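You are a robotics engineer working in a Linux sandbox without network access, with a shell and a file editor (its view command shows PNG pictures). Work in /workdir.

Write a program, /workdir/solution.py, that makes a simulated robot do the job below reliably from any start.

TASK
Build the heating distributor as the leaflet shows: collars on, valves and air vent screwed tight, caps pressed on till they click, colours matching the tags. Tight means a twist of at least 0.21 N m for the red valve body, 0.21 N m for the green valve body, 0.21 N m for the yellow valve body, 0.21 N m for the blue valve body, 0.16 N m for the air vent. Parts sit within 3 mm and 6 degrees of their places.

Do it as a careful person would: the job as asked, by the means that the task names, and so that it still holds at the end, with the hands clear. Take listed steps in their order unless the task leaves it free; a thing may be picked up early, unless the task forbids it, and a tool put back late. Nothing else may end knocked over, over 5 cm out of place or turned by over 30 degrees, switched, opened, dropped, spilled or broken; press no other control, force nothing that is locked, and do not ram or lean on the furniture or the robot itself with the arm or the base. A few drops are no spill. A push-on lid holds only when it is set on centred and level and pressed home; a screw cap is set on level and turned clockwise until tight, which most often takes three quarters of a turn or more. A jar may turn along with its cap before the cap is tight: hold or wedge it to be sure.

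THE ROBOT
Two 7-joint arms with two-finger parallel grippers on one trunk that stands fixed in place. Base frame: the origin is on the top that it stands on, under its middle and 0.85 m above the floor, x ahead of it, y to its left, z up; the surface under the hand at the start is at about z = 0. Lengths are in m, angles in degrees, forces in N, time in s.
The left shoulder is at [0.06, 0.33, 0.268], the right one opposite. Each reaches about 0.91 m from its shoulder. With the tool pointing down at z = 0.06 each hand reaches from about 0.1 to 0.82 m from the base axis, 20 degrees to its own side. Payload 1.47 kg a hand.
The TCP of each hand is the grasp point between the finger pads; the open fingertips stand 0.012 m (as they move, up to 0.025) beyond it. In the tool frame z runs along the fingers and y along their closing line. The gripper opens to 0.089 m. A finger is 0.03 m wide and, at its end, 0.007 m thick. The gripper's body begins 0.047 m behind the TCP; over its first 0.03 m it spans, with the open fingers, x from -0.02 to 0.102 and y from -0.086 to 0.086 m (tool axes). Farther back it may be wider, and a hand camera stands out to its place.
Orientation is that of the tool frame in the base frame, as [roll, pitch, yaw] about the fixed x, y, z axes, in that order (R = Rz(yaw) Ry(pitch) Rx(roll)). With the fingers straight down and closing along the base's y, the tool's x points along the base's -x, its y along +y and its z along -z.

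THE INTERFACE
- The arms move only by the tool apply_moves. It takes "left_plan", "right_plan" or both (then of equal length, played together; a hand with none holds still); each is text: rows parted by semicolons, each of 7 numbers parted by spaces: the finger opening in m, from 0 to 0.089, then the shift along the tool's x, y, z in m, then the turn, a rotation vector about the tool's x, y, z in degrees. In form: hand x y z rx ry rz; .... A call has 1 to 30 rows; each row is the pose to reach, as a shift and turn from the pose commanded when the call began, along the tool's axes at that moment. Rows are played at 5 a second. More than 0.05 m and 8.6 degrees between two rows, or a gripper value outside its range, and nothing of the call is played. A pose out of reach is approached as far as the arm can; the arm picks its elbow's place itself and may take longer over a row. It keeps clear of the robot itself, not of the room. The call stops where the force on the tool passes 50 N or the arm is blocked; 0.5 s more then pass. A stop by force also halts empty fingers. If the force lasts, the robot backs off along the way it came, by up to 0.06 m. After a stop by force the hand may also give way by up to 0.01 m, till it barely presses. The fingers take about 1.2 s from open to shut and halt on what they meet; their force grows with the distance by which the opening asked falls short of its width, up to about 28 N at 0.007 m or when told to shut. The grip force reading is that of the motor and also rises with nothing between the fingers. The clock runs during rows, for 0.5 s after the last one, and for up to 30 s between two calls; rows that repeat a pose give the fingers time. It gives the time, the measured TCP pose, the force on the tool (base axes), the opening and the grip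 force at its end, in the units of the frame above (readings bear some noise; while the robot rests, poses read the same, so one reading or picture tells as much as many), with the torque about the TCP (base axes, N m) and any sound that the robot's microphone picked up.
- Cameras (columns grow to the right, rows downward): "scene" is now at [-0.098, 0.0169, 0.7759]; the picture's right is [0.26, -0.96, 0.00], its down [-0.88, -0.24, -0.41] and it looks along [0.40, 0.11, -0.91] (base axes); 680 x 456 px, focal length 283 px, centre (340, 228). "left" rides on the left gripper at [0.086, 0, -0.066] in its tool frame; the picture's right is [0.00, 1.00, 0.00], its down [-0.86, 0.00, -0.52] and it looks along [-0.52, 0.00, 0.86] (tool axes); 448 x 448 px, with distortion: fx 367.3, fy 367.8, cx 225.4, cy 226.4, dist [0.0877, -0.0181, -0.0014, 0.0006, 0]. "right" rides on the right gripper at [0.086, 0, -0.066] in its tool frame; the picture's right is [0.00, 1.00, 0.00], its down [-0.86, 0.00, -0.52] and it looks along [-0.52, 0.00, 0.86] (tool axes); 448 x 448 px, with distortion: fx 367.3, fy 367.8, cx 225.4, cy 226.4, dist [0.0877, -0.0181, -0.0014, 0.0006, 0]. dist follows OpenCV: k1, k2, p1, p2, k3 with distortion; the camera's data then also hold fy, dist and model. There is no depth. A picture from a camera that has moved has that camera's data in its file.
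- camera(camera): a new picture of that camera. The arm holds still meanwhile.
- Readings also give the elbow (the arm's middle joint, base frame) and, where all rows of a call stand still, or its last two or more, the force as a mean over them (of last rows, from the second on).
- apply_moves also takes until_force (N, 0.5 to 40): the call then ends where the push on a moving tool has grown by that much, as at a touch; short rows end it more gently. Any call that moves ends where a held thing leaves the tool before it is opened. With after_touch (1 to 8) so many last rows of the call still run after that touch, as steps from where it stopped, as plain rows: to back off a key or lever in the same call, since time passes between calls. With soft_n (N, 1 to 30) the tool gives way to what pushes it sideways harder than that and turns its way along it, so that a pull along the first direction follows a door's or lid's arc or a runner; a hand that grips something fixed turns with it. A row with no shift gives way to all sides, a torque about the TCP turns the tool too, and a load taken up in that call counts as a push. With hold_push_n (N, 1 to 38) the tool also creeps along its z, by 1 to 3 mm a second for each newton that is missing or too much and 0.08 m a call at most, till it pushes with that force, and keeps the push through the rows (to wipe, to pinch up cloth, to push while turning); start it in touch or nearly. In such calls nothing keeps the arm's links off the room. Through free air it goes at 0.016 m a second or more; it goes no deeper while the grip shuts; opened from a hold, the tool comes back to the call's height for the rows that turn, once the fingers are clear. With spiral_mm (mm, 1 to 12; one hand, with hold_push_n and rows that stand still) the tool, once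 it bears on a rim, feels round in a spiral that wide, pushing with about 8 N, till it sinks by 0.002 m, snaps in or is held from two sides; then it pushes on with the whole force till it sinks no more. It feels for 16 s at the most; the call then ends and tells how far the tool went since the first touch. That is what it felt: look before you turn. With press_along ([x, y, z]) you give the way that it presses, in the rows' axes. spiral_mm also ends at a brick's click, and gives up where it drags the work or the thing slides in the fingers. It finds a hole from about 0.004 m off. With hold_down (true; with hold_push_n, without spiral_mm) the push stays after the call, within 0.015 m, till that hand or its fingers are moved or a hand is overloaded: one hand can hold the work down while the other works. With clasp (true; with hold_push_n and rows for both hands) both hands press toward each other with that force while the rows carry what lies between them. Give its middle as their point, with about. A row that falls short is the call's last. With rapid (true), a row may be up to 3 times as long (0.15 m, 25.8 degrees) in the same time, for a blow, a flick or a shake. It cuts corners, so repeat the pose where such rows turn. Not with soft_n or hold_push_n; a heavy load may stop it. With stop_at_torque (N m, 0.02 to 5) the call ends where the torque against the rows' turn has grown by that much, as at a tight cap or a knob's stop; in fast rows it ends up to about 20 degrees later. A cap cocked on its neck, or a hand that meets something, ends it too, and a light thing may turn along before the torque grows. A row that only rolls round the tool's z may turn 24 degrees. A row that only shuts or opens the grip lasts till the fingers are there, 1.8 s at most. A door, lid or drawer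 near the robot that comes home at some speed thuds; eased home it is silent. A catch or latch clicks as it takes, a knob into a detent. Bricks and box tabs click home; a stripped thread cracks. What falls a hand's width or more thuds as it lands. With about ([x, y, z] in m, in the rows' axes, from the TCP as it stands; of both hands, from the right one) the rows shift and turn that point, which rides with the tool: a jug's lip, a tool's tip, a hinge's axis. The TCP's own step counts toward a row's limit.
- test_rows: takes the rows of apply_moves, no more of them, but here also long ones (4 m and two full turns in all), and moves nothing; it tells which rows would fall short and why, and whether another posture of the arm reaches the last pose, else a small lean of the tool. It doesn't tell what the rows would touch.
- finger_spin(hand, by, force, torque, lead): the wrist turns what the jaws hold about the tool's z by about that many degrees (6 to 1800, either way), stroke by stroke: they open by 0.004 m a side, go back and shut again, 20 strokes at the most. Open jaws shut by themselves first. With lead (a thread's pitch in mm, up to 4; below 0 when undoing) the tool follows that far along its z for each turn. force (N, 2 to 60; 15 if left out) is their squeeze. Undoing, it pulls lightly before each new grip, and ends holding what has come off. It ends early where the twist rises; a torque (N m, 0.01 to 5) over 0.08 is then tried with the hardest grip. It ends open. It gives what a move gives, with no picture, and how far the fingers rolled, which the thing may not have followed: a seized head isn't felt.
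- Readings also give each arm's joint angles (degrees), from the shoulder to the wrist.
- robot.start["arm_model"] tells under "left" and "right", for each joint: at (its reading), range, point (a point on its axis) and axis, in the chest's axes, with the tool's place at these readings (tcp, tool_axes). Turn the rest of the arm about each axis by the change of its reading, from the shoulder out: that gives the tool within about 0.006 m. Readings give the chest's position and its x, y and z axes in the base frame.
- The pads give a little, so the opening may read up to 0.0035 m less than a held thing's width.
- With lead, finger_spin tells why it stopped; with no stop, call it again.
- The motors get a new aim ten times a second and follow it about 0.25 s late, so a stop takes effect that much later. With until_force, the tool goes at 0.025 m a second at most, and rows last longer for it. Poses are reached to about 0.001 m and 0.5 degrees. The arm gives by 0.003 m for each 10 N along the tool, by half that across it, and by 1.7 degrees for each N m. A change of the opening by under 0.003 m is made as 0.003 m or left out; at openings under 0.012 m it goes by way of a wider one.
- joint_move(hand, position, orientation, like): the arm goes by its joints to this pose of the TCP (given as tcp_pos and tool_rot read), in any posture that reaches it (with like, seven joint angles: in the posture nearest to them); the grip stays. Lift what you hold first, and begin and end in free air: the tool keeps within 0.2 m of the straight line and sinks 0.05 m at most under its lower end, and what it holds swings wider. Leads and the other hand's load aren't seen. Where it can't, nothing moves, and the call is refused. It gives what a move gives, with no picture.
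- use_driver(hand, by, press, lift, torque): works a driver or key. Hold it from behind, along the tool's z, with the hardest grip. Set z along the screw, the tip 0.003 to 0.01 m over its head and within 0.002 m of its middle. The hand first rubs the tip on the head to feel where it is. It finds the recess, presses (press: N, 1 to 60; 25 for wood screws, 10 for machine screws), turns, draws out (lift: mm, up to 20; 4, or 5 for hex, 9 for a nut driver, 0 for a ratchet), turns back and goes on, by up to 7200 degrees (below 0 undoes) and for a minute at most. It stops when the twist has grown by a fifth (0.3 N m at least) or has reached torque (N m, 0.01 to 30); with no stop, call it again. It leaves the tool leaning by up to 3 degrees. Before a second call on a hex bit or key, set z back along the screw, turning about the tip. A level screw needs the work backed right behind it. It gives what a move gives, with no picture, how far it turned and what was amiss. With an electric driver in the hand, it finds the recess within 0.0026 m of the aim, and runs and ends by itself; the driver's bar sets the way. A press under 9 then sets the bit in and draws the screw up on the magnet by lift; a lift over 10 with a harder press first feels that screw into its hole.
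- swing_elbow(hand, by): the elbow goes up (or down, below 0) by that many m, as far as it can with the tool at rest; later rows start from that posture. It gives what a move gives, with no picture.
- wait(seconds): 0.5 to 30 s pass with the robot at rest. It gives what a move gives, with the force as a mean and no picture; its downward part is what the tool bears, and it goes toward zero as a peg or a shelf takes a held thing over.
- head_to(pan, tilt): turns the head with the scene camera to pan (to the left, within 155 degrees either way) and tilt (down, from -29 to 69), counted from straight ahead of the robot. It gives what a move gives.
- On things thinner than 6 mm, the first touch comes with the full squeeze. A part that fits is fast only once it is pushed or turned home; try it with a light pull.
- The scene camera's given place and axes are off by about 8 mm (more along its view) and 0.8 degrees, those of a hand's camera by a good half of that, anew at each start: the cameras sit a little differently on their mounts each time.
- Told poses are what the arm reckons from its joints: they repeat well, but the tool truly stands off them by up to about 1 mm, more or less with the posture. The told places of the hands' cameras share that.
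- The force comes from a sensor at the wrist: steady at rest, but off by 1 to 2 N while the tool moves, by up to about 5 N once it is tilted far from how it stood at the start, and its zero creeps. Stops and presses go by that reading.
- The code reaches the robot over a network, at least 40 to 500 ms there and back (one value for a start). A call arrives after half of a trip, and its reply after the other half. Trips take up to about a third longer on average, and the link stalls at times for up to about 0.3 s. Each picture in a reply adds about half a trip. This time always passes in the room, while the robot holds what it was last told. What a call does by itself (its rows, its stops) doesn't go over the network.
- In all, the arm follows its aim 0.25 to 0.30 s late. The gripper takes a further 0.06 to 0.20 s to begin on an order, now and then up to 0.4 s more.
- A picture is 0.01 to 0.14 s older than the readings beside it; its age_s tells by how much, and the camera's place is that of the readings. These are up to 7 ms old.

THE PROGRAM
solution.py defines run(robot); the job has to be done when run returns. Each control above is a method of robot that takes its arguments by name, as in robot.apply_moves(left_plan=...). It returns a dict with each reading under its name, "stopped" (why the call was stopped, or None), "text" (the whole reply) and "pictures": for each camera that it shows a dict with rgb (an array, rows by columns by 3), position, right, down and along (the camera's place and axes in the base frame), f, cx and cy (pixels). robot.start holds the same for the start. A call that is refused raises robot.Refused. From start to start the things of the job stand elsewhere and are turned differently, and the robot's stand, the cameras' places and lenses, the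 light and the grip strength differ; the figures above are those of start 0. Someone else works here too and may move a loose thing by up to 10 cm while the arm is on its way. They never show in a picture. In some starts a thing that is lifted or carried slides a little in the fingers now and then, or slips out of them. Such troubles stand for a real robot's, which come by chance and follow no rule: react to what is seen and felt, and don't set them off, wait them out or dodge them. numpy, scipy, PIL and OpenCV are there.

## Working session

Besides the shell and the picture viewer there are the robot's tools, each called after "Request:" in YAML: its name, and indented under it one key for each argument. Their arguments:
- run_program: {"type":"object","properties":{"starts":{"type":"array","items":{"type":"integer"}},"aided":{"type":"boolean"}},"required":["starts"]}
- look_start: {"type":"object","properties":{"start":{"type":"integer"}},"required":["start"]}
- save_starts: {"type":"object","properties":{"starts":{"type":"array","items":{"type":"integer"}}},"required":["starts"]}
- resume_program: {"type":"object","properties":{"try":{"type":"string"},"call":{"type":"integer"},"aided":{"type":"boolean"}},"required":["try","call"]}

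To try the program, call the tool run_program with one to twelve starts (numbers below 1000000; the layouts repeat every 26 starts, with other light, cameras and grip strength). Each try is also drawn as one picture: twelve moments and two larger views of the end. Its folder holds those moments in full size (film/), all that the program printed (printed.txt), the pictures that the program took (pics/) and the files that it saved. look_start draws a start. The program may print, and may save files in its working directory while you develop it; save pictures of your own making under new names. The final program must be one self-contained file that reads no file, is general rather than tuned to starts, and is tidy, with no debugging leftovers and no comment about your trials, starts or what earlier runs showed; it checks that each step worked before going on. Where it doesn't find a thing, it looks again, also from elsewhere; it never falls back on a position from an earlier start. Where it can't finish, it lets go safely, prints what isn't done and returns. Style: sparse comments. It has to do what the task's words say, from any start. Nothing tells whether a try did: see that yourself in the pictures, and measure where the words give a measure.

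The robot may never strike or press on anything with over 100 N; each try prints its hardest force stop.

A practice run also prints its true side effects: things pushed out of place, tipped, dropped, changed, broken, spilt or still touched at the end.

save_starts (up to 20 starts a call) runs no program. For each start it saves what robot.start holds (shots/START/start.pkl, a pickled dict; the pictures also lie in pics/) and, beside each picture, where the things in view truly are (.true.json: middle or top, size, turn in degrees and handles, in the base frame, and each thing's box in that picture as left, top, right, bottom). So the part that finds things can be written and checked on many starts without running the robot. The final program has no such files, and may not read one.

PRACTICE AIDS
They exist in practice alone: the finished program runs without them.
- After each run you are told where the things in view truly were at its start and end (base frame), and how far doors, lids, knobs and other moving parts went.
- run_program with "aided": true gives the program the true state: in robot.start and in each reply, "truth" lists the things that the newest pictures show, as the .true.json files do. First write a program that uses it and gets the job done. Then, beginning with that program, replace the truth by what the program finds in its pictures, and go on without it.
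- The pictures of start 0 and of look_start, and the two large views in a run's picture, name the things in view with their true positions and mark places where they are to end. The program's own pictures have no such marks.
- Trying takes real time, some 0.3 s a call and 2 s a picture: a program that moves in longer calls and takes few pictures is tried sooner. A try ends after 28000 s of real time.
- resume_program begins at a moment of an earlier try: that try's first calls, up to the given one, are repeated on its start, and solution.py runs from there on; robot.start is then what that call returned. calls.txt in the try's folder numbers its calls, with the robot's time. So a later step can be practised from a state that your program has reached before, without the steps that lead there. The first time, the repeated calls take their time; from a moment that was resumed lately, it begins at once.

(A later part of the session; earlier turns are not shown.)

```bash
cd /workdir; cat src/f_find* src/g_bench*
```

```text
# ---------------------------------------------------------------- finding things

WORK_X, WORK_Y = (0.03, 0.44), (-0.85, 1.0)
TRAY_HALF, TRAY_FLOOR, TRAY_RIM = vec(0.145, 0.09), 0.004, 0.012


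def tray_rims():
    (x, y), rims = TRAY_HALF, []
    for side in (-1, 1):
        rims += [(vec(-x + 0.008, side * (y - 0.002) - 0.002, 0), vec(x - 0.008, side * (y - 0.002) + 0.002, TRAY_RIM)),
                 (vec(side * (x - 0.002) - 0.002, -y + 0.008, 0), vec(side * (x - 0.002) + 0.002, y - 0.008, TRAY_RIM))]
    return rims


TRAY = Shape([slab("tray", *rim) for rim in tray_rims()])


def on_table(x, y, yaw):
    return Pose((x, y, 0), turn(Z, yaw))


def fit_flat(shape, views, pose, blurs, spread=(0.008, 0.008, 3)):
    """The pose, shifted and turned on the table to fit the views."""
    x = fit(shape, views, lambda x: [v.pose.inverse @ pose @ on_table(*x) for v in views], spread, blurs)
    return pose @ on_table(*x)


class Plan:
    """The work area as a map, laid together from several views."""

    STEP = 0.003

    def __init__(self, z):
        xs, ys = (np.arange(low - 0.17, high + 0.17, self.STEP) for low, high in (WORK_X, WORK_Y))
        self.grid = np.dstack([*np.meshgrid(xs, ys), np.full((len(ys), len(xs)), z)])

    def lay(self, views, layer):
        total, count = 0, 1e-3
        for view in views:
            uv = view.project(self.grid)
            seen = np.float32(view.shows(uv))[..., None]
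            total, count = total + layer(view, uv) * seen, count + seen
        return np.float32(total / count)

    def matches(self, layers, template, yaws, most):
        """The best places of a template, which is drawn for each yaw about its own middle."""
        found = []
        for yaw in yaws:
            drawn = template(yaw)
            score = cv2.matchTemplate(layers, drawn, cv2.TM_CCORR)
            for u, v in peaks(score, 0.04 / self.STEP, 0, most):
                middle = self.grid[int(v) + len(drawn) // 2, int(u) + len(drawn) // 2]
                found.append((score[int(v), int(u)], on_table(*middle[:2], yaw)))
        return [pose for _, pose in sorted(found, key=lambda entry: -entry[0])]


def distinct(poses, most, apart, degrees):
    kept = []
    for pose in poses:
        if all(flat_distance(pose.p, k.p) > apart or np.linalg.norm(rotvec(pose.R.T @ k.R)) > degrees for k in kept):
            kept.append(pose)
            if len(kept) == most:
                break
    return kept


def viewing(views, point, margin=230):
    return [v for v in views if np.abs(v.project(point) - v.centre).max() < margin]


def find_bar(shape, views):
    """The bar's likeliest pose in these views, and how well it fits."""
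    plan, size = Plan(TUBE_Z), 113

    def layer(view, uv):
        paints = view.paints
        tags = np.max([paints[colour] for colour in ("red", "green", "blue")], 0)
        return sample(cv2.GaussianBlur(np.dstack([paints["brass"] - 0.35, tags - 0.15]), (0, 0), 1.5), uv)

    def template(yaw):
        corner, masks = stencil(shape.solid, on_table(0, 0, yaw), lambda p: p[:, :2] / plan.STEP + size // 2)
        tags = sum(mask for paint, mask in masks.items() if paint in COLOURS)
        brass, tags, whole = (window(mask, -corner, (size, size)) for mask in (masks["brass"], tags, sum(masks.values())))
        around = cv2.dilate(whole, np.ones((11, 11))) - whole
        return np.dstack([brass - around * brass.sum() / around.sum(), 2 * tags])

    best = (None, 0)
    for pose in distinct(plan.matches(plan.lay(views, layer), template, range(0, 360, 5), 2), 5, 0.03, 25):
        near = viewing(views, pose.p, 300)
        if near:
            pose = fit_flat(shape, near, pose, (9, 6, 4, 3, 2, 1.5), (0.015, 0.015, 5))
            quality = max(agreement(shape, v, fit_flat(shape, [v], pose, (3, 2, 1.2))) for v in near)
            best = max(best, (pose, quality), key=lambda entry: entry[1])
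    return best


def find_trays(views):
    plan, size = Plan(0.008), 121

    def layer(view, uv):
        picture = View(dict(rgb=sample(cv2.GaussianBlur(view.rgb, (0, 0), 1), uv), position=np.zeros(3),
                            right=X, down=Y, along=Z, f=1, cx=0, cy=0), None)
        return picture.edges / (1 + np.linalg.norm(picture.edges, axis=2, keepdims=True))

    def template(yaw):
        drawn, R = np.zeros((size, size, 2), np.float32), turn(Z, yaw)[:2, :2]
        corners = (vec((1, 1), (-1, 1), (-1, -1), (1, -1)) * (TRAY_HALF - 0.002)) @ R.T / plan.STEP + size // 2
        for a, b in zip(corners, np.roll(corners, 1, 0)):
            double = np.radians(2 * bearing(b - a) + 180)
            cv2.line(drawn, np.int32(a * 16), np.int32(b * 16), (np.cos(double), np.sin(double)), 2, shift=4)
        return cv2.GaussianBlur(drawn, (0, 0), 0.8)

    trays = []
    for pose in distinct(plan.matches(plan.lay(views, layer), template, range(0, 180, 3), 3), 5, 0.12, 360):
        near = viewing(views, pose.p, 300)
        if near:
            pose = fit_flat(TRAY, near, pose, (4, 3, 2, 1.5, 1.2))
            trays.append((np.mean([agreement(TRAY, v, pose) for v in viewing(near, pose.p) or near]), pose))
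    return sorted(trays, key=lambda entry: -entry[0])


def resting(kind):
    """The ways a part can rest with its middle over the origin, each with the yaws that look different."""
    middle = Pose((0, 0, -kind.height / 2))
    ways = [(Pose(), [0])]
    if kind is not COLLAR:
        ways.append((Pose((0, 0, kind.width / 2), turn(Y, 90)) @ middle, range(0, 360, 15)))
    return ways


class Part:
    def __init__(self, kind, pose, merit=0.0):
        self.kind, self.pose, self.merit, self.failures = kind, pose, merit, 0

    @property
    def middle(self):
        return self.pose((0, 0, self.kind.height / 2))

    def balls(self, radius):
        end = min(0.013, self.kind.height / 2)
        return moved_balls(self.pose, np.array([(0, 0, z, radius) for z in np.linspace(end, self.kind.height - end, 3)]))

    def solids(self):
        return [cylinder(width / (1.8 if more[:1] == [6] else 2), z0, z1, self.pose) for _, width, z0, z1, *more in self.kind.pieces]

    def overlaps(self, other):
        return ball_gap(self.balls(0.011)[None], other.balls(0.011)[None])[0] < 0


def share(layer, corner, mask):
    return (window(layer, corner, mask.shape[::-1]) * mask).sum() / (mask.sum() + 1)


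def judge(view, kind, pose, evidence):
    """How well the picture bears out a part at this pose; above zero it is believed."""
    corner, masks = stencil(kind.shape.solid, pose, view.project)
    whole = sum(masks.values())
    if share(evidence["open"], corner, whole) < 0.85:
        return -1
    paints = {paint: share(evidence[paint], corner, mask) for paint, mask in masks.items()}
    merit = agreement(kind.shape, view, pose) + 0.6 * agreement(kind.tip, view, pose) + 0.4 * np.mean(list(paints.values()))
    if kind.colour:
        merit += 0.6 * min(paints[kind.colour], 0)
    if kind.sort == "cap":
        plain = cv2.erode(whole, np.ones((3, 3)), borderValue=0)
        points, steps = kind.shape.outline(pose.inverse(view.pose.p))
        for a, b in zip(*(view.project(pose(points + k * steps)) - corner for k in (-0.5, 0.5))):
            cv2.line(plain, np.int32(a + 0.5), np.int32(b + 0.5), 0, 4)
        merit -= share(np.minimum(np.linalg.norm(view.edges, axis=2), 2) ** 2, corner, plain)
    return merit - {"collar": 1.1, "air vent": 0.95, "valve": 0.9, "cap": 1.35}[kind.sort]


def guess_poses(view, kind, spot, floor, evidence):
    """Rough poses for a part of this kind near a spot in the picture."""
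    centre = view.on_plane(spot, 0.02)
    centre[2] = floor(centre)
    reach, guesses = int(0.022 * view.scale(centre)), []
    for way, yaws in resting(kind):
        for yaw in yaws:
            pose = Pose(centre, turn(Z, yaw)) @ way
            corner, masks = stencil(kind.shape.solid, pose, view.project)
            score = sum(cv2.matchTemplate(window(evidence[paint], corner - reach, np.add(mask.shape[::-1], 2 * reach)), mask, cv2.TM_CCORR)
                        for paint, mask in masks.items())
            _, height, _, shift = cv2.minMaxLoc(score)
            middle = Part(kind, pose).middle
            moved = view.on_plane(view.project(middle) + shift - reach, middle[2])
            moved[2] += floor(moved) - centre[2]
            guesses.append((height, pose + (moved - middle)))
    least = -0.1 * (0.03 * view.scale(centre)) ** 2
    standing = [pose for height, pose in guesses if abs(pose.axis[2]) > 0.5 and height > 2 * least]
    lying = [pose for height, pose in sorted(guesses, key=lambda guess: -guess[0]) if abs(pose.axis[2]) < 0.5 and height > least]
    return standing + distinct(lying[:1] + [pose @ kind.end_for_end for pose in lying[:1]] + lying, 3, 1, 40)


def fit_part(view, kind, guess, evidence):
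    middle, lying, parts = Part(kind, guess).middle, abs(guess.axis[2]) < 0.5, []
    blur = view.scale(middle) * 0.002
    for roll in (0, 30) if kind.pitch and (kind is VENT or not lying) else (0,):
        def place(x):
            return Pose(middle + (x[0], x[1], 0), turn(Z, x[2])) @ (guess + -middle) @ Pose(R=turn(Z, roll + x[3]))

        x = fit(kind.shape, [view], lambda x: [view.pose.inverse @ place(x)], (0.004, 0.004, 12 if lying else 0.1, 15 if kind.pitch else 0.1),
                (max(blur, 2), max(0.7 * blur, 1.5), 1.3, 1))
        parts.append(Part(kind, place(x), judge(view, kind, place(x), evidence)))
    return max(parts, key=lambda part: part.merit)


def find_parts(view, kinds, floor, taken, known):
    """The loose parts of these kinds that show, leaving out what the prisms in taken cover."""
    visible = view.free.copy()
    for prism in taken:
        cv2.fillConvexPoly(visible, cv2.convexHull(np.int32(view.project(prism))), 0)
    visible = np.float32(cv2.erode(visible, np.ones((5, 5))))
    evidence = {paint: (2 * likeness - 1) * visible for paint, likeness in view.paints.items()} | {"open": visible}
    size = max(int(0.022 * view.scale(view.on_plane(view.centre, 0.02))), 3)
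    guesses = [(part.kind, part.pose) for part in known if part.kind in kinds and viewing([view], part.middle, 200)]
    for kind in kinds:
        paint = kind.colour or kind.pieces[0][0]
        span = int(1.35 * size) if kind is COLLAR else size
        near, wide = (cv2.blur(view.paints[paint] * visible, (n, n)) for n in (span, 4 * size))
        for spot in peaks(near - wide, 1.3 * size, 0.15, 10 if kind.colour in (None, "yellow") else 4):
            if WORK_X[0] < view.on_plane(spot, 0.02)[0] < WORK_X[1]:
                guesses += [(kind, pose) for pose in guess_poses(view, kind, spot, floor, evidence)]
    parts = []
    for part in sorted((fit_part(view, *guess, evidence) for guess in guesses), key=lambda part: -part.merit):
        if part.merit > -0.12 and not any(part.overlaps(other) for other in parts):
            parts.append(part)
    return parts
# ---------------------------------------------------------------- what is known of the bench

# Keep-out zones of the workplace: the things along the back, the wall, the camera's pole and the shelves overhead.
ROOM = [box((0.42, -2, 0), (1, 2, 0.035)), box((0.48, -2, 0), (1, 2, 0.27)), box((0.6, -2, 0), (1, 2, 1)),
        cylinder(0.06, 0, 0.85, Pose((-0.02, 0, 0))), box((0, 0.3, 0.69), (1, 2, 1)), box((0.38, -2, 0.87), (1, 2, 1))]
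# Low things stand here in places only; where there is no other way, the hand feels its way in.
FRINGE = [box((0.42, -2, 0), (1, 2, 0.072)), box((0.442, -2, 0), (1, 2, 0.108))]
LEAFLET_Z, CLEAR_Z, HOVER_Z, CARRY_Z = 0.275, 0.138, 0.175, 0.195
EMPTY, SET_ON, DONE = range(3)


class Seat:
    """A place on the bar, with the heights of the part's foot: entering, set on and home."""

    def __init__(self, kind, x, entry, start, home):
        self.kind, self.x, self.entry, self.start, self.home = kind, x, entry, start, home
        self.state, self.z, self.misses = EMPTY, start, 0

    @property
    def pose(self):
        return Pose((self.x, 0, self.z))


def leaflet_seats(tags):
    return [*(Seat(COLLAR, x, STUD_Z, BOSS_Z, BOSS_Z) for x in STUD_X),
            *(Seat(VALVES[tag], x, STUD_Z, 0.082, 0.076) for x, tag in zip(STUD_X, tags)),
            Seat(VENT, VENT_X, VENT_STUD_Z, 0.072, 0.0653),
            *(Seat(CAPS[tag], x, 0.123, 0.113, 0.1105) for x, tag in zip(STUD_X, tags))]


def read_tags(bar, views):
    """The tags' colours from the inlet on, and the lead of that reading over the next best."""
    patch = np.array([(x, y, 0) for x in np.linspace(-0.016, 0.016, 9) for y in np.linspace(-0.009, 0.009, 7)])
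    votes, weights = np.zeros((4, 4)), np.full(4, 0.1)
    for view, (i, x) in product(views, enumerate(STUD_X)):
        tag = bar @ tag_pose(x)
        facing, uv = unit(view.pose.p - tag.p) @ tag.axis, view.project(tag(patch))
        if facing > 0.3 and view.shows(uv).all():
            votes[i] += [facing * sample(view.paints[colour], uv).mean() for colour in COLOURS]
            weights[i] += facing
    ranked = sorted((sum(votes[i, c] / weights[i] for i, c in enumerate(order)), order) for order in permutations(range(4)))
    return [COLOURS[c] for c in ranked[-1][1]], ranked[-1][0] - ranked[-2][0]


class Bench:
    def __init__(self):
        self.bar, self.tags = None, COLOURS
        self.trays, self.parts, self.seats = [], [], []

    @property
    def shape(self):
        """The bar with what is on it; the flats of what is screwed on may face anywhere."""
        prisms = bar_prisms(self.tags)
        for seat in self.seats:
            if seat.state != EMPTY:
                prisms += seat.kind.prisms(seat.pose)
        return Shape(prisms)

    @property
    def leaflet(self):
        """The leaflet leans back beyond the tray on the right."""
        edge = min(tray(TRAY.points)[:, 1].min() for tray in self.trays) - 0.008
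        return box((0, edge - 0.47, 0), (0.2, edge, 0.36), Pose((0.15, 0, 0), turn(Y, 36)))

    @property
    def aloft(self):
        """What the arms keep clear of on their way."""
        if not self.trays:
            return ROOM + [box((0.14, -2, 0), (1, 2, LEAFLET_Z))]
        return ROOM + [self.leaflet, box((0, -2, 0), (1, 2, CLEAR_Z))]

    def solids(self, *without, fringe=True):
        solids = ROOM + [self.leaflet] + FRINGE * fringe
        solids += [box(low - (0.001, 0.001, 0), high + (0.001, 0.001, 0), tray) for tray in self.trays for low, high in tray_rims()]
        solids += [box((-0.156, -0.031, 0), (0.156, 0.049, 0.053), self.bar), box((-0.156, -0.018, 0), (0.156, 0.018, BOSS_Z), self.bar)]
        solids += [box((x - 0.011, -0.065, 0), (x + 0.011, 0.065, 0.003), self.bar) for x in FEET_X]
        solids += [cylinder(0.009, BOSS_Z, STUD_Z, self.bar @ Pose((x, 0, 0))) for x in (*STUD_X, VENT_X) if x not in without]
        mounted = [Part(s.kind, self.bar @ s.pose) for s in self.seats if s.state != EMPTY and s.x not in without]
        return solids + [solid for part in self.parts + mounted if part not in without for solid in part.solids()]

    def floor(self, point):
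        return TRAY_FLOOR if any((np.abs(tray.inverse(point)[:2]) < TRAY_HALF).all() for tray in self.trays) else 0.0

    def wanted(self, kind):
        return sum(seat.kind is kind and seat.state == EMPTY for seat in self.seats)

    def follow_bar(self, view):
        """Brings the bar's place up to date; tells whether it was found about where it stood."""
        shape, fits = self.shape, []
        for shift in (0, -0.058, 0.058):
            pose = fit_flat(shape, [view], self.bar @ Pose((shift, 0, 0)), (9, 6, 4, 2.5, 1.5, 1))
            fits.append((agreement(shape, view, pose) - 0.04 * bool(shift), pose))
        quality, pose = max(fits, key=lambda entry: entry[0])
        print("   bar", np.round([f[0] for f in fits], 2), "moved", (1000 * self.bar.inverse(pose.p)[:2]).round(1), file=LOG)  #dbg
        if quality > 0.45:
            self.bar = pose
        return quality > 0.45

    def inspect(self, view, seat):
        """The seat's state as this view shows it."""
        kind, fits = seat.kind, []
        shape = kind.shape if kind is not COLLAR else Shape(kind.shape.prisms, kind.shape.solid + [rod("brass", 0.018, 0, 0.022)])
        for roll in (0, 30) if kind.pitch else (0,):
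            def place(x):
                return self.bar @ Pose((seat.x + x[0], x[1], seat.z + x[2]), turn(Z, roll + x[3]))

            x = fit(shape, [view], lambda x: [view.pose.inverse @ place(x)], (0.0005, 0.0005, 0.003, 15 if kind.pitch else 0.1), (6, 4, 2.5, 1.5, 1))
            fits.append((agreement(shape, view, place(x)), seat.z + x[2] - seat.home))
        quality, height = max(fits)
        # The boss under a collar has a collar's outline, so there the paint decides.
        facing = bearing(self.bar.inverse(view.pose.p) - seat.pose.p)
        wall = [(seat.pose @ Pose(R=turn(Z, facing + a)))((0.015, 0, z)) for a in range(-50, 51, 20) for z in (0.003, 0.005, 0.007)]
        there = sample(view.paints["black"], view.project(self.bar(wall))).mean() > 0.22 if kind is COLLAR else quality > 0.48
        print("   inspect", kind.name, "edge", round(quality, 2), "paint", round(sample(view.paints["black"], view.project(self.bar(wall))).mean(), 2), "dz", round(height * 1e3, 1), file=LOG)  #dbg
        return EMPTY if not there else SET_ON if height > 0.003 else DONE

    def follow_trays(self, views):
        """Only views that between them show a tray's whole rim are used, as shadows mislead otherwise."""
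        for i, tray in enumerate(self.trays):
            shown = [view.shows(view.project(tray(TRAY.points))) for view in views]
            if np.any(shown, 0).mean() > 0.85:
                near = [view for view, rim in zip(views, shown) if rim.mean() > 0.3]
                pose = fit_flat(TRAY, near, tray, (4, 2.5, 1.5, 1), (0.004, 0.004, 1))
                found = [(np.mean([agreement(TRAY, view, pose) for view in near]), pose)]
                for quality, pose in found if found[0][0] > 0.5 else find_trays(near):
                    if quality > 0.5 and flat_distance(pose.p, tray.p) < 0.12:
                        self.trays[i] = pose
                        break

    def note(self, view):
        """Brings the loose parts up to date, and returns those that this view shows."""
        kinds = list(dict.fromkeys(seat.kind for seat in self.seats if seat.state == EMPTY))
        covered = [self.bar(prism.corners) for prism in self.shape.solid]
        seen = [part for part in find_parts(view, kinds, self.floor, covered, self.parts)
                if clearance(part.balls(0)[None], [self.leaflet])[0] > 0]
        for part in seen:
            part.merit += 0.5 * (0.4 - np.linalg.norm(part.middle - view.pose.p)) - 0.15 * (not view.mount.measured)
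        for part in self.parts:
            around = part.middle + 0.03 * vec(X, -X, Y, -Y)
            if view.shows(view.project(around)).all() and not any(part.overlaps(s) and s.kind is part.kind for s in seen):
                part.merit -= 0.3
        for part in seen:
            rivals = [old for old in self.parts if old.overlaps(part)]
            part.failures = max([old.failures for old in rivals if old.kind is part.kind], default=0)
            if all(old.merit < part.merit + 0.2 for old in rivals):
                self.parts = [old for old in self.parts if old not in rivals] + [part]
        kept = []
        for part in sorted(self.parts, key=lambda part: -part.merit):
            if part.merit > (-0.2 if sum(k.kind is part.kind for k in kept) < self.wanted(part.kind) else 0.2):
                kept.append(part)
        self.parts = kept
        return seen

    def forget(self, part):
        self.parts = [old for old in self.parts if not old.overlaps(part)]

    def free_spots(self):
        ends = [tray(TRAY.points)[:, 1] for tray in self.trays]
        grid = vec(*((x, y, 0.01, 0.034) for x in np.arange(0.17, 0.37, 0.025) for y in np.arange(np.min(ends), np.max(ends), 0.025)))
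        gap = clearance(grid[:, None], self.solids())
        return [(vec(x, y, self.floor(vec(x, y, 0))), g) for (x, y, _, _), g in zip(grid, gap) if g > 0]


# ---------------------------------------------------------------- grasps

Grasp = namedtuple("Grasp", "pose width toll flips opening room", defaults=(None, None))


def pinch(point, lowest, width, heading, tilt):
    """The tool's pose with its pads on the point and their lowest corner at this height."""
    R = tool_axes(heading, tilt)
    depth = (point[2] - lowest - 0.015 * abs(R[2, 0])) / -R[2, 2]
    return Pose(point + R[:, 2] * (depth - fingertip(width)), R)


def grasps(part):
    """The ways to take a part, each with a toll for what makes it second best."""
    kind, axis, middle = part.kind, part.pose.axis, part.middle
    if abs(axis[2]) > 0.7:
        foot = middle - kind.height / 2 * Z
        point, lowest = foot + (kind.hold + min(0.008, kind.height / 2)) * Z, foot[2] + kind.hold
        leans = [(0, 0, 0), (12, 0, 30), (-12, 0, 30)] + [(0, shift, 2500 * abs(shift)) for shift in (-0.008, -0.004, 0.004, 0.008)]
        leans += [] if kind is COLLAR else [(24, 0, 40), (-24, 0, 40)]
        for heading, (tilt, shift, toll) in product(range(0, 360, 10), leans):
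            flips = axis[2] < 0 and tilt == -24
            toll = toll + 100 * bool(toll and kind.pitch) if axis[2] > 0 else 100 * (not flips)
            yield Grasp(pinch(point, lowest, kind.girth, heading, tilt) @ Pose(shift * X), kind.girth, toll, flips)
        # A collar that is hemmed in is taken by its wall, with a finger's corner in the bore.
        for heading, side in product(range(0, 360, 15), (-1, 1)) if kind is COLLAR else ():
            R = tool_axes(heading, 40)
            yield Grasp(Pose(foot + 0.0035 * Z - R @ (-0.0143, side * 0.0116, fingertip(0)), R), 0.007, 130, False)
        return
    floor = middle[2] - kind.width / 2
    for lowest, shift in product((0.002, 0.0095), (0, -0.006, 0.006, 0.012)):
        point, toll = part.pose((0, 0, 0.47 * kind.height + shift)), 1500 * abs(shift) + 3000 * (lowest - 0.002)
        width = 0.0323 if kind.sort == "valve" else kind.girth
        for tilt in (-35, -29, -23):
            if 830 * shift - tilt > 26.5:
                yield Grasp(pinch(point, floor + lowest, width, bearing(-axis), tilt), width, toll + (35 + tilt), True)
        for way, tilt in product((axis, -axis), (0, 15, -15) if lowest < 0.005 else (0,)):
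            yield Grasp(pinch(point, floor + lowest, width, bearing(way), tilt), width, toll + 110 + abs(tilt), False)
    for lowest, side in product((0.002, 0.0095), (-90, 90)):
        yield Grasp(pinch(middle, floor + lowest, kind.height, bearing(axis) + side, 0), kind.height, 170 + 3000 * lowest, False)


def next_grasp(part, heading):
    """The grasp that brings a part on: from straight above if it stands, else one that can tip it up."""
    kind, axis, middle = part.kind, part.pose.axis, part.middle
    if abs(axis[2]) < 0.7:
        return pinch(middle, middle[2] - kind.width / 2 + 0.002, kind.girth, bearing(-axis), -29)
    return pinch(middle, middle[2] - kind.height / 2 + kind.hold, kind.girth, heading, 0 if axis[2] > 0 else -24)


def approach(grasp, middle):
    """The path to a grasp, beginning with a look from straight above the part."""
    return [Pose((*middle[:2], HOVER_Z), tool_axes(heading_of(grasp))), backed(grasp, HOVER_Z), grasp]


def clear_grasps(options, solids, least):
    """The grasps that leave the hand this much room, each with the best opening to come in with."""
    found = []
    for width in {grasp.width for grasp in options}:
        alike = [grasp for grasp in options if grasp.width == width]
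        ends = [grasp.pose for grasp in alike]
        entries = [pose + -back * pose.axis for pose in ends for back in (0, 0.012, 0.03, 0.07)]
        plays = vec(0.002, 0.0035, 0.005, 0.007)
        room = vec(*(hand_room(entries, width + 2 * play, solids).reshape(len(alike), -1).min(1) for play in plays))
        room = np.minimum(room, hand_room(ends, width, solids))
        for grasp, gaps in zip(alike, room.T):
            best = np.argmax(np.minimum(gaps, plays) + 0.01 * plays)
            margin = min(gaps[best], plays[best])
            if margin > least:
                toll = grasp.toll + 4000 * (0.007 - margin) + 20000 * max(0.003 - margin, 0)
                found.append(grasp._replace(toll=toll, opening=width + 2 * plays[best], room=margin))
    return sorted(found, key=lambda grasp: grasp.toll)
```

```bash
cd /workdir; sed -n 1,290p src/h_job*
```

```text
# ---------------------------------------------------------------- the job

Pick = namedtuple("Pick", "arm part grasps ways user")


class Job:
    def __init__(self, robot):
        self.link, self.bench = Link(robot), Bench()
        self.arms = left, right = Arm(self.link, "left"), Arm(self.link, "right")
        left.other, right.other = right, left
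        self.busy, self.searches = set(self.arms), 0

    def nearest(self, point):
        return sorted(self.arms, key=lambda arm: flat_distance(arm.chain.shoulder, point))

    def park(self, arm):
        postures = (np.r_[PARKED, roll] for roll in sorted(range(-120, 121, 40), key=lambda roll: abs(roll - arm.q[6])))
        arm.travel([Way(0, 0, arm.chain.pose(q), q) for q in postures], self.bench.aloft)
        self.busy.discard(arm)

    def use(self, arm):
        if arm.other in self.busy:
            self.park(arm.other)
        self.busy.add(arm)

    def peer(self, arm, target, distance, dip, headings):
        """A picture of the target from one of these headings; None if the arm can't get there."""
        self.use(arm)
        aloft = self.bench.aloft
        ways = arm.ways([[look_pose(target, distance, heading, dip)] for heading in headings], aloft, aloft)
        if not ways:
            return None
        arm.travel(ways, aloft)
        return arm.look()

    # ------------------------------------------------------------ looking round

    def sweep(self, x, ys):
        views = [self.peer(self.nearest((x, y))[0], vec(x, y, 0), 0.44, 88, range(-90, 91, 15)) for y in ys]
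        return [view for view in views if view]

    def survey(self):
        bench, views = self.bench, []
        for x, ys in ((0.27, (-0.5, -0.28, -0.06, 0.14, 0.36, 0.58, 0.78)), (0.24, np.arange(0.7, -0.65, -0.21)),
                      (0.31, np.arange(-0.6, 0.9, 0.16))):
            views += self.sweep(x, ys)
            bench.bar, quality = find_bar(bench.shape, views)
            trays = [pose for quality, pose in find_trays(views)[:2] if quality > 0.58]
            print("survey", round(quality, 2), bench.bar.p.round(3), bearing(bench.bar.R[:, 0]).round(), [t.p.round(3) for t in trays], file=LOG)  #dbg
            if quality > 0.45 and len(trays) == 2:
                break
        else:
            raise Trouble("the bar and the two trays were not found")
        bench.trays = trays
        for arm in self.nearest(self.nearest(bench.bar.p)[0].chain.shoulder * -1):
            if flat_distance(arm.chain.shoulder, bench.bar.p) < 0.66:
                views += self.calibrate(arm)
        bench.tags, lead = read_tags(bench.bar, views)
        for distance in (0.24, 0.3, 0.35):
            if lead < 0.3:
                facing = bearing(bench.bar.R[:, 1])
                view = self.peer(self.nearest(bench.bar.p)[0], bench.bar.p, distance, 62, facing + np.arange(-45, 46, 15))
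                views += [view] if view and bench.follow_bar(view) else []
                bench.tags, lead = read_tags(bench.bar, views)
        print("tags", bench.tags, round(lead, 2), file=LOG)  #dbg
        if lead < 0.15:
            raise Trouble("the tags could not be read")
        return views

    def calibrate(self, arm):
        """Finds how the hand's camera sits, from pictures of the bar taken from several sides."""
        bench, side = self.bench, np.sign(arm.chain.shoulder[1])
        for attempt in range(3):
            outward, views = bearing(bench.bar.p - arm.chain.shoulder) + 20 * attempt, []
            for heading, distance, dip in ((-75, 0.27, 75), (-15, 0.23, 58), (45, 0.23, 60), (105, 0.27, 80), (160, 0.27, 70), (15, 0.32, 85)):
                if len(views) < 4:
                    view = self.peer(arm, bench.bar.p + TUBE_Z * Z, distance, dip, outward + side * heading + vec(-15, 0, 15))
                    views += [view] if view else []
            if len(views) < 3:
                return []
            bar, shape = bench.bar, bench.shape
            x = fit(shape, views, lambda x: [(v.told @ nudge(x[3:])).inverse @ bar @ on_table(*x[:3]) for v in views],
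                    (0.006, 0.006, 2, 0.004, 0.004, 0.008, 0.4, 0.4, 0.4), (12, 9, 6, 4, 3, 2, 1.5, 1, 1))
            arm.mount.fix, bench.bar = nudge(x[3:]), bar @ on_table(*x[:3])
            print("calib", arm.side, (x * vec(1e3, 1e3, 1, 1e3, 1e3, 1e3, 1, 1, 1)).round(1), [round(agreement(shape, v, bench.bar), 2) for v in views], file=LOG)  #dbg
            if min(agreement(shape, view, bench.bar) for view in views) > 0.45:
                arm.mount.measured = True
                return views
            arm.mount.fix = Pose()
            self.seek_bar(arm)
        raise Trouble(f"the {arm.side} camera could not be calibrated")

    def seek_bar(self, arm):
        bench, views = self.bench, []
        for shift in (0, 0.12, -0.12, 0.25, -0.25):
            view = self.peer(arm, vec(0.26, bench.bar.p[1] + shift, 0), 0.42, 88, range(0, 360, 30))
            if view:
                views.append(view)
                pose, quality = find_bar(bench.shape, views)
                if quality > 0.45:
                    bench.bar = pose
                    return
        raise Trouble("the bar was not found")

    def search(self, kinds, near):
        """Looks for missing parts, first near a place, from another height and side each time."""
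        bench, self.searches = self.bench, self.searches + 1
        distance, dip, x = ((0.4, 88, 0.27), (0.3, 75, 0.3), (0.3, 80, 0.18), (0.36, 65, 0.25))[(self.searches - 1) % 4]
        places = [vec(x, y, 0) for y in np.arange(-0.6, 0.95, 0.45 * distance) if y > bench.leaflet.pose.p[1] + 0.2]
        for place in [near * vec(1, 1, 0)] + sorted(places, key=lambda place: flat_distance(place, near)):
            for arm in self.nearest(place):
                view = self.peer(arm, place, distance, dip, 70 * self.searches + np.arange(-75, 76, 25))
                if view:
                    self.review(view)
                    break
            if any(part.kind in kinds for part in bench.parts):
                return

    def review(self, view):
        bench = self.bench
        if view.mount.measured:
            bench.follow_trays([view])
            if view.shows(view.project(bench.bar(np.outer(np.linspace(-0.15, 0.15, 10), X) + TUBE_Z * Z))).mean() > 0.45:
                bench.follow_bar(view)
        return bench.note(view)

    # ------------------------------------------------------------ taking and putting down

    def strain_at(self, arm, seat):
        """How hard it is for the arm to work at the seat."""
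        top = self.bench.bar((seat.x, 0, 0))
        paths = [[Pose(top + z * Z, tool_axes(heading)) for z in (CARRY_Z, 0.11)] for heading in range(0, 360, 30)]
        return np.sort(arm.strain(paths, ROOM))[1] if arm.mount.measured else np.inf

    def plan(self, parts, fits, least):
        """The easiest of the parts to take, and how; fits pairs the arms with the seats that they can work at."""
        bench = self.bench
        solids = {part: bench.solids(part, fringe=least > 0) for part in parts}
        ranked = [(clear_grasps(list(grasps(part)), solids[part], least), part) for part in parts]
        for options, part in sorted((r for r in ranked if r[0]), key=lambda r: r[0][0].toll + 40 * r[1].failures - 60 * min(r[1].merit, 0.3)):
            users = [arm for arm in self.arms if any(user is arm and seat.kind is part.kind for user, seat in fits)]
            for arm in sorted(self.nearest(part.middle), key=lambda arm: arm not in users):
                self.use(arm)
                for batch in (options[:40], options[40:240]):
                    tolls = vec(*(grasp.toll for grasp in batch)) + 25 * min(part.failures, 3) * arm.random.random(len(batch))
                    ways = arm.ways([approach(grasp.pose, part.middle) for grasp in batch], solids[part], bench.aloft, tolls)
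                    if ways:
                        return Pick(arm, part, batch, ways, arm.other if users == [arm.other] else arm)
        return None

    def take(self, plan, least):
        """Looks at the part from above, grips it and lifts it; returns the grasp used."""
        bench, arm, part = self.bench, plan.arm, plan.part
        part.failures += 1
        grasp = plan.grasps[arm.travel(plan.ways, bench.aloft).index]
        seen = [p for p in self.review(arm.look()) if p.kind is part.kind and p.overlaps(part) and p.merit > 0]
        print("   hover", part.kind.name, [(round(p.merit, 2), (1000 * (p.middle - part.middle)).round(1).tolist()) for p in seen], file=LOG)  #dbg
        if not seen:
            raise Trouble(f"the {part.kind.name} is not where it was")
        part = seen[0]
        bench.forget(part)
        bench.parts.append(part)

        def change(other):
            return np.linalg.norm(rotvec(other.pose.R.T @ grasp.pose.R))

        solids = bench.solids(part, fringe=least > 0)
        options = clear_grasps([g for g in grasps(part) if change(g) < 35], solids, least - 0.001)
        options = sorted((g for g in options if g.toll < grasp.toll + 60), key=lambda g: g.toll + 0.5 * change(g))
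        grasp = next((g for g in options if arm.can_follow([backed(g.pose, HOVER_Z), g.pose], solids)), None)
        if grasp is None:
            raise Trouble(f"there is no room for the fingers at the {part.kind.name}")
        print("   grasp", arm.side[0], plan.user.side[0], part.kind.name, part.middle.round(4), part.pose.axis.round(2), "toll", round(grasp.toll), "room", round(grasp.room * 1e3, 1), "open", round(grasp.opening, 4), "tilt", round(angle_between(grasp.pose.axis, -Z)), grasp.flips, file=LOG)  #dbg
        arm.settle(backed(grasp.pose, HOVER_Z - 0.01), grasp.opening)
        touched = arm.feel(grasp.pose.p, 0.024, 5)
        if not arm.is_at(grasp.pose, 0.0025 if touched else 0.004, 4):
            raise Trouble(f"the fingers did not get round the {part.kind.name}")
        arm.grip(0)
        if not max(grasp.width - 0.007, 0.002) < arm.width < grasp.width + 0.0035:
            raise Trouble(f"the {part.kind.name} was not gripped")
        arm.held, arm.gripped = Part(part.kind, centred(arm.pose.inverse @ part.pose, part.kind)), arm.width
        arm.held.failures = part.failures - 1
        bench.forget(part)
        self.withdraw(arm)
        return grasp

    def withdraw(self, arm):
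        """Lifts the hand clear of everything on the table."""
        pose = arm.pose
        if pose.p[2] < 0.07 and pose.axis[2] < -0.8 and arm.slide(backed(pose, 0.09)):
            raise Trouble(f"the {arm.side} hand was stopped as it drew back")
        arm.rise(CARRY_Z if arm.held else max(HOVER_Z, CARRY_Z if pose.axis[2] > -0.8 else 0))

    def placings(self, arm, tip, taker):
        """Ways to set the held part on a free spot where the taker can pick it up well, and the tool's poses there."""
        bench, held = self.bench, arm.held
        kind, solids = held.kind, bench.solids()
        tool = Pose(R=turn(arm.pose.R[:, 1], tip) @ arm.pose.R)
        axis = (tool @ held.pose).axis
        lying = abs(axis[2]) < 0.7
        tool = Pose(R=aligning(axis, unit(axis * vec(1, 1, 0)) if lying else np.sign(axis[2]) * Z) @ tool.R)
        tool = tool + ((kind.width if lying else kind.height) / 2 * Z - tool(held.middle))
        options = [(Pose(spot, turn(Z, yaw)) @ tool, gap) for spot, gap in bench.free_spots() for yaw in range(0, 360, 20)]
        options = [options[i] for i in arm.random.permutation(len(options))[:900]]
        ends, gaps = [end for end, _ in options], vec(*(gap for _, gap in options))
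        then = [next_grasp(Part(kind, end @ held.pose), arm.random.uniform(0, 360)) for end in ends]
        room = hand_room(ends, arm.width + 0.014, solids)
        if taker:
            room = np.minimum(room, hand_room(then, kind.girth + 0.012, solids))
        good = np.flatnonzero(room > 0.003)[:300]
        tolls = 4000 * np.maximum(0.012 - room[good], 0) + 2000 * np.maximum(0.02 - gaps[good], 0)
        if taker:
            tolls += taker.strain([approach(then[i], ends[i](held.middle)) for i in good], solids)
        ends, tolls = [ends[i] for i in good[np.isfinite(tolls)]], tolls[np.isfinite(tolls)]
        paths = [[end + (CARRY_Z + 0.01 - end.p[2]) * Z, end + 0.08 * Z, end] for end in ends]
        return arm.ways(paths, solids, bench.aloft, tolls), ends

    def put_down(self, arm, flip, user):
        """Sets the held part down for the user, tipped up by a quarter turn if flip."""
        bench, held = self.bench, arm.held
        for tip, taker in product((90, 0) if flip else (0,), (user, user.other, None)):
            ways, ends = self.placings(arm, tip, taker)
            if ways:
                break
        way = arm.travel(ways, bench.aloft)
        end = ends[way.index]
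        print("   put", tip, taker and taker.side, "at", end(held.middle).round(3), "tool z", end.axis.round(2), "cost", round(way.cost), file=LOG)  #dbg
        self.check_hold(arm)
        arm.settle(way.pose, within=0.002)
        if not arm.feel(end.p + 0.02 * Z, 0, 6):
            arm.settle(end + 0.02 * Z, within=0.002)
            arm.feel(end.p - 0.005 * Z, 0.025, 4)
        self.check_hold(arm)
        placed = Part(held.kind, arm.pose @ held.pose, 0.3)
        placed.failures = held.failures
        arm.grip(arm.width + 0.014)
        arm.held = None
        bench.parts.append(placed)
        self.withdraw(arm)

    def check_hold(self, arm):
        if arm.lost_hold:
            raise Trouble(f"the {arm.held.kind.name} slipped out of the fingers")

    # ------------------------------------------------------------ mounting

    def mount(self, arm, seats):
        """Sets the held part on the first of the seats that it can be brought to."""
        bench, kind = self.bench, arm.held.kind
        seat = min(seats, key=lambda seat: (seat.misses, seat.x))
        for attempt in range(4):
            def over(yaw, z):
                return bench.bar @ Pose((seat.x, 0, z), turn(Z, yaw)) @ arm.held.pose.inverse

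            solids, yaws = bench.solids(seat.x), np.arange(0, 360, 15)
            room = hand_room([over(yaw, seat.start) for yaw in yaws], kind.girth + 0.012, solids)
            yaws, room = yaws[room > 0.001], room[room > 0.001]
            tolls = 3000 * np.maximum(0.01 - room, 0) + 40 * attempt * arm.random.random(len(yaws))
            arm.travel(arm.ways([[over(yaw, CLEAR_Z + 0.012), over(yaw, seat.start)] for yaw in yaws], solids, bench.aloft, tolls), bench.aloft)
            self.check_hold(arm)
            view = arm.look()
            if not measure_held(arm, view):
                raise Trouble(f"the {kind.name} has shifted in the fingers")
            view.block(moved_balls(arm.pose, arm.load))
            if not bench.follow_bar(view):
                self.seek_bar(arm)
            elif self.set_on(arm, seat):
                return seat
            else:
                seat.misses += 1
                self.withdraw(arm)
        raise Trouble(f"the {kind.name} did not go onto its place")

    def set_on(self, arm, seat):
        """Lowers the held part onto the seat; tells whether it came to rest at the right height."""
        held, stud = arm.held, self.bench.bar((seat.x, 0, 0))
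        axis = (arm.pose @ held.pose).axis
        tool = Pose(R=aligning(axis, Z) @ arm.pose.R)
        tool = tool + (stud - tool(held.pose.p))
        arm.settle(tool + max(seat.entry + 0.012, CLEAR_Z) * Z)
        if arm.feel(tool.p + (seat.entry + 0.008) * Z, 0, 5):
            return False
        # Each miss tells where the stud is not, and a touch on its chamfer that it is near.
        spots = 0.0004 * vec(*product(range(-12, 13), range(-12, 13), [0]))
        belief = (1 + (np.linalg.norm(spots, axis=1) / 0.0015) ** 2) ** -2.0
        for _ in range(8):
            aim = tool + spots[np.argmax(belief)]
            arm.settle(aim + (seat.entry + 0.007) * Z, within=0.001)
            touched = arm.feel(aim.p + (seat.start - 0.006) * Z, 0.04, 6)
            foot = arm.pose(held.pose.p)
```

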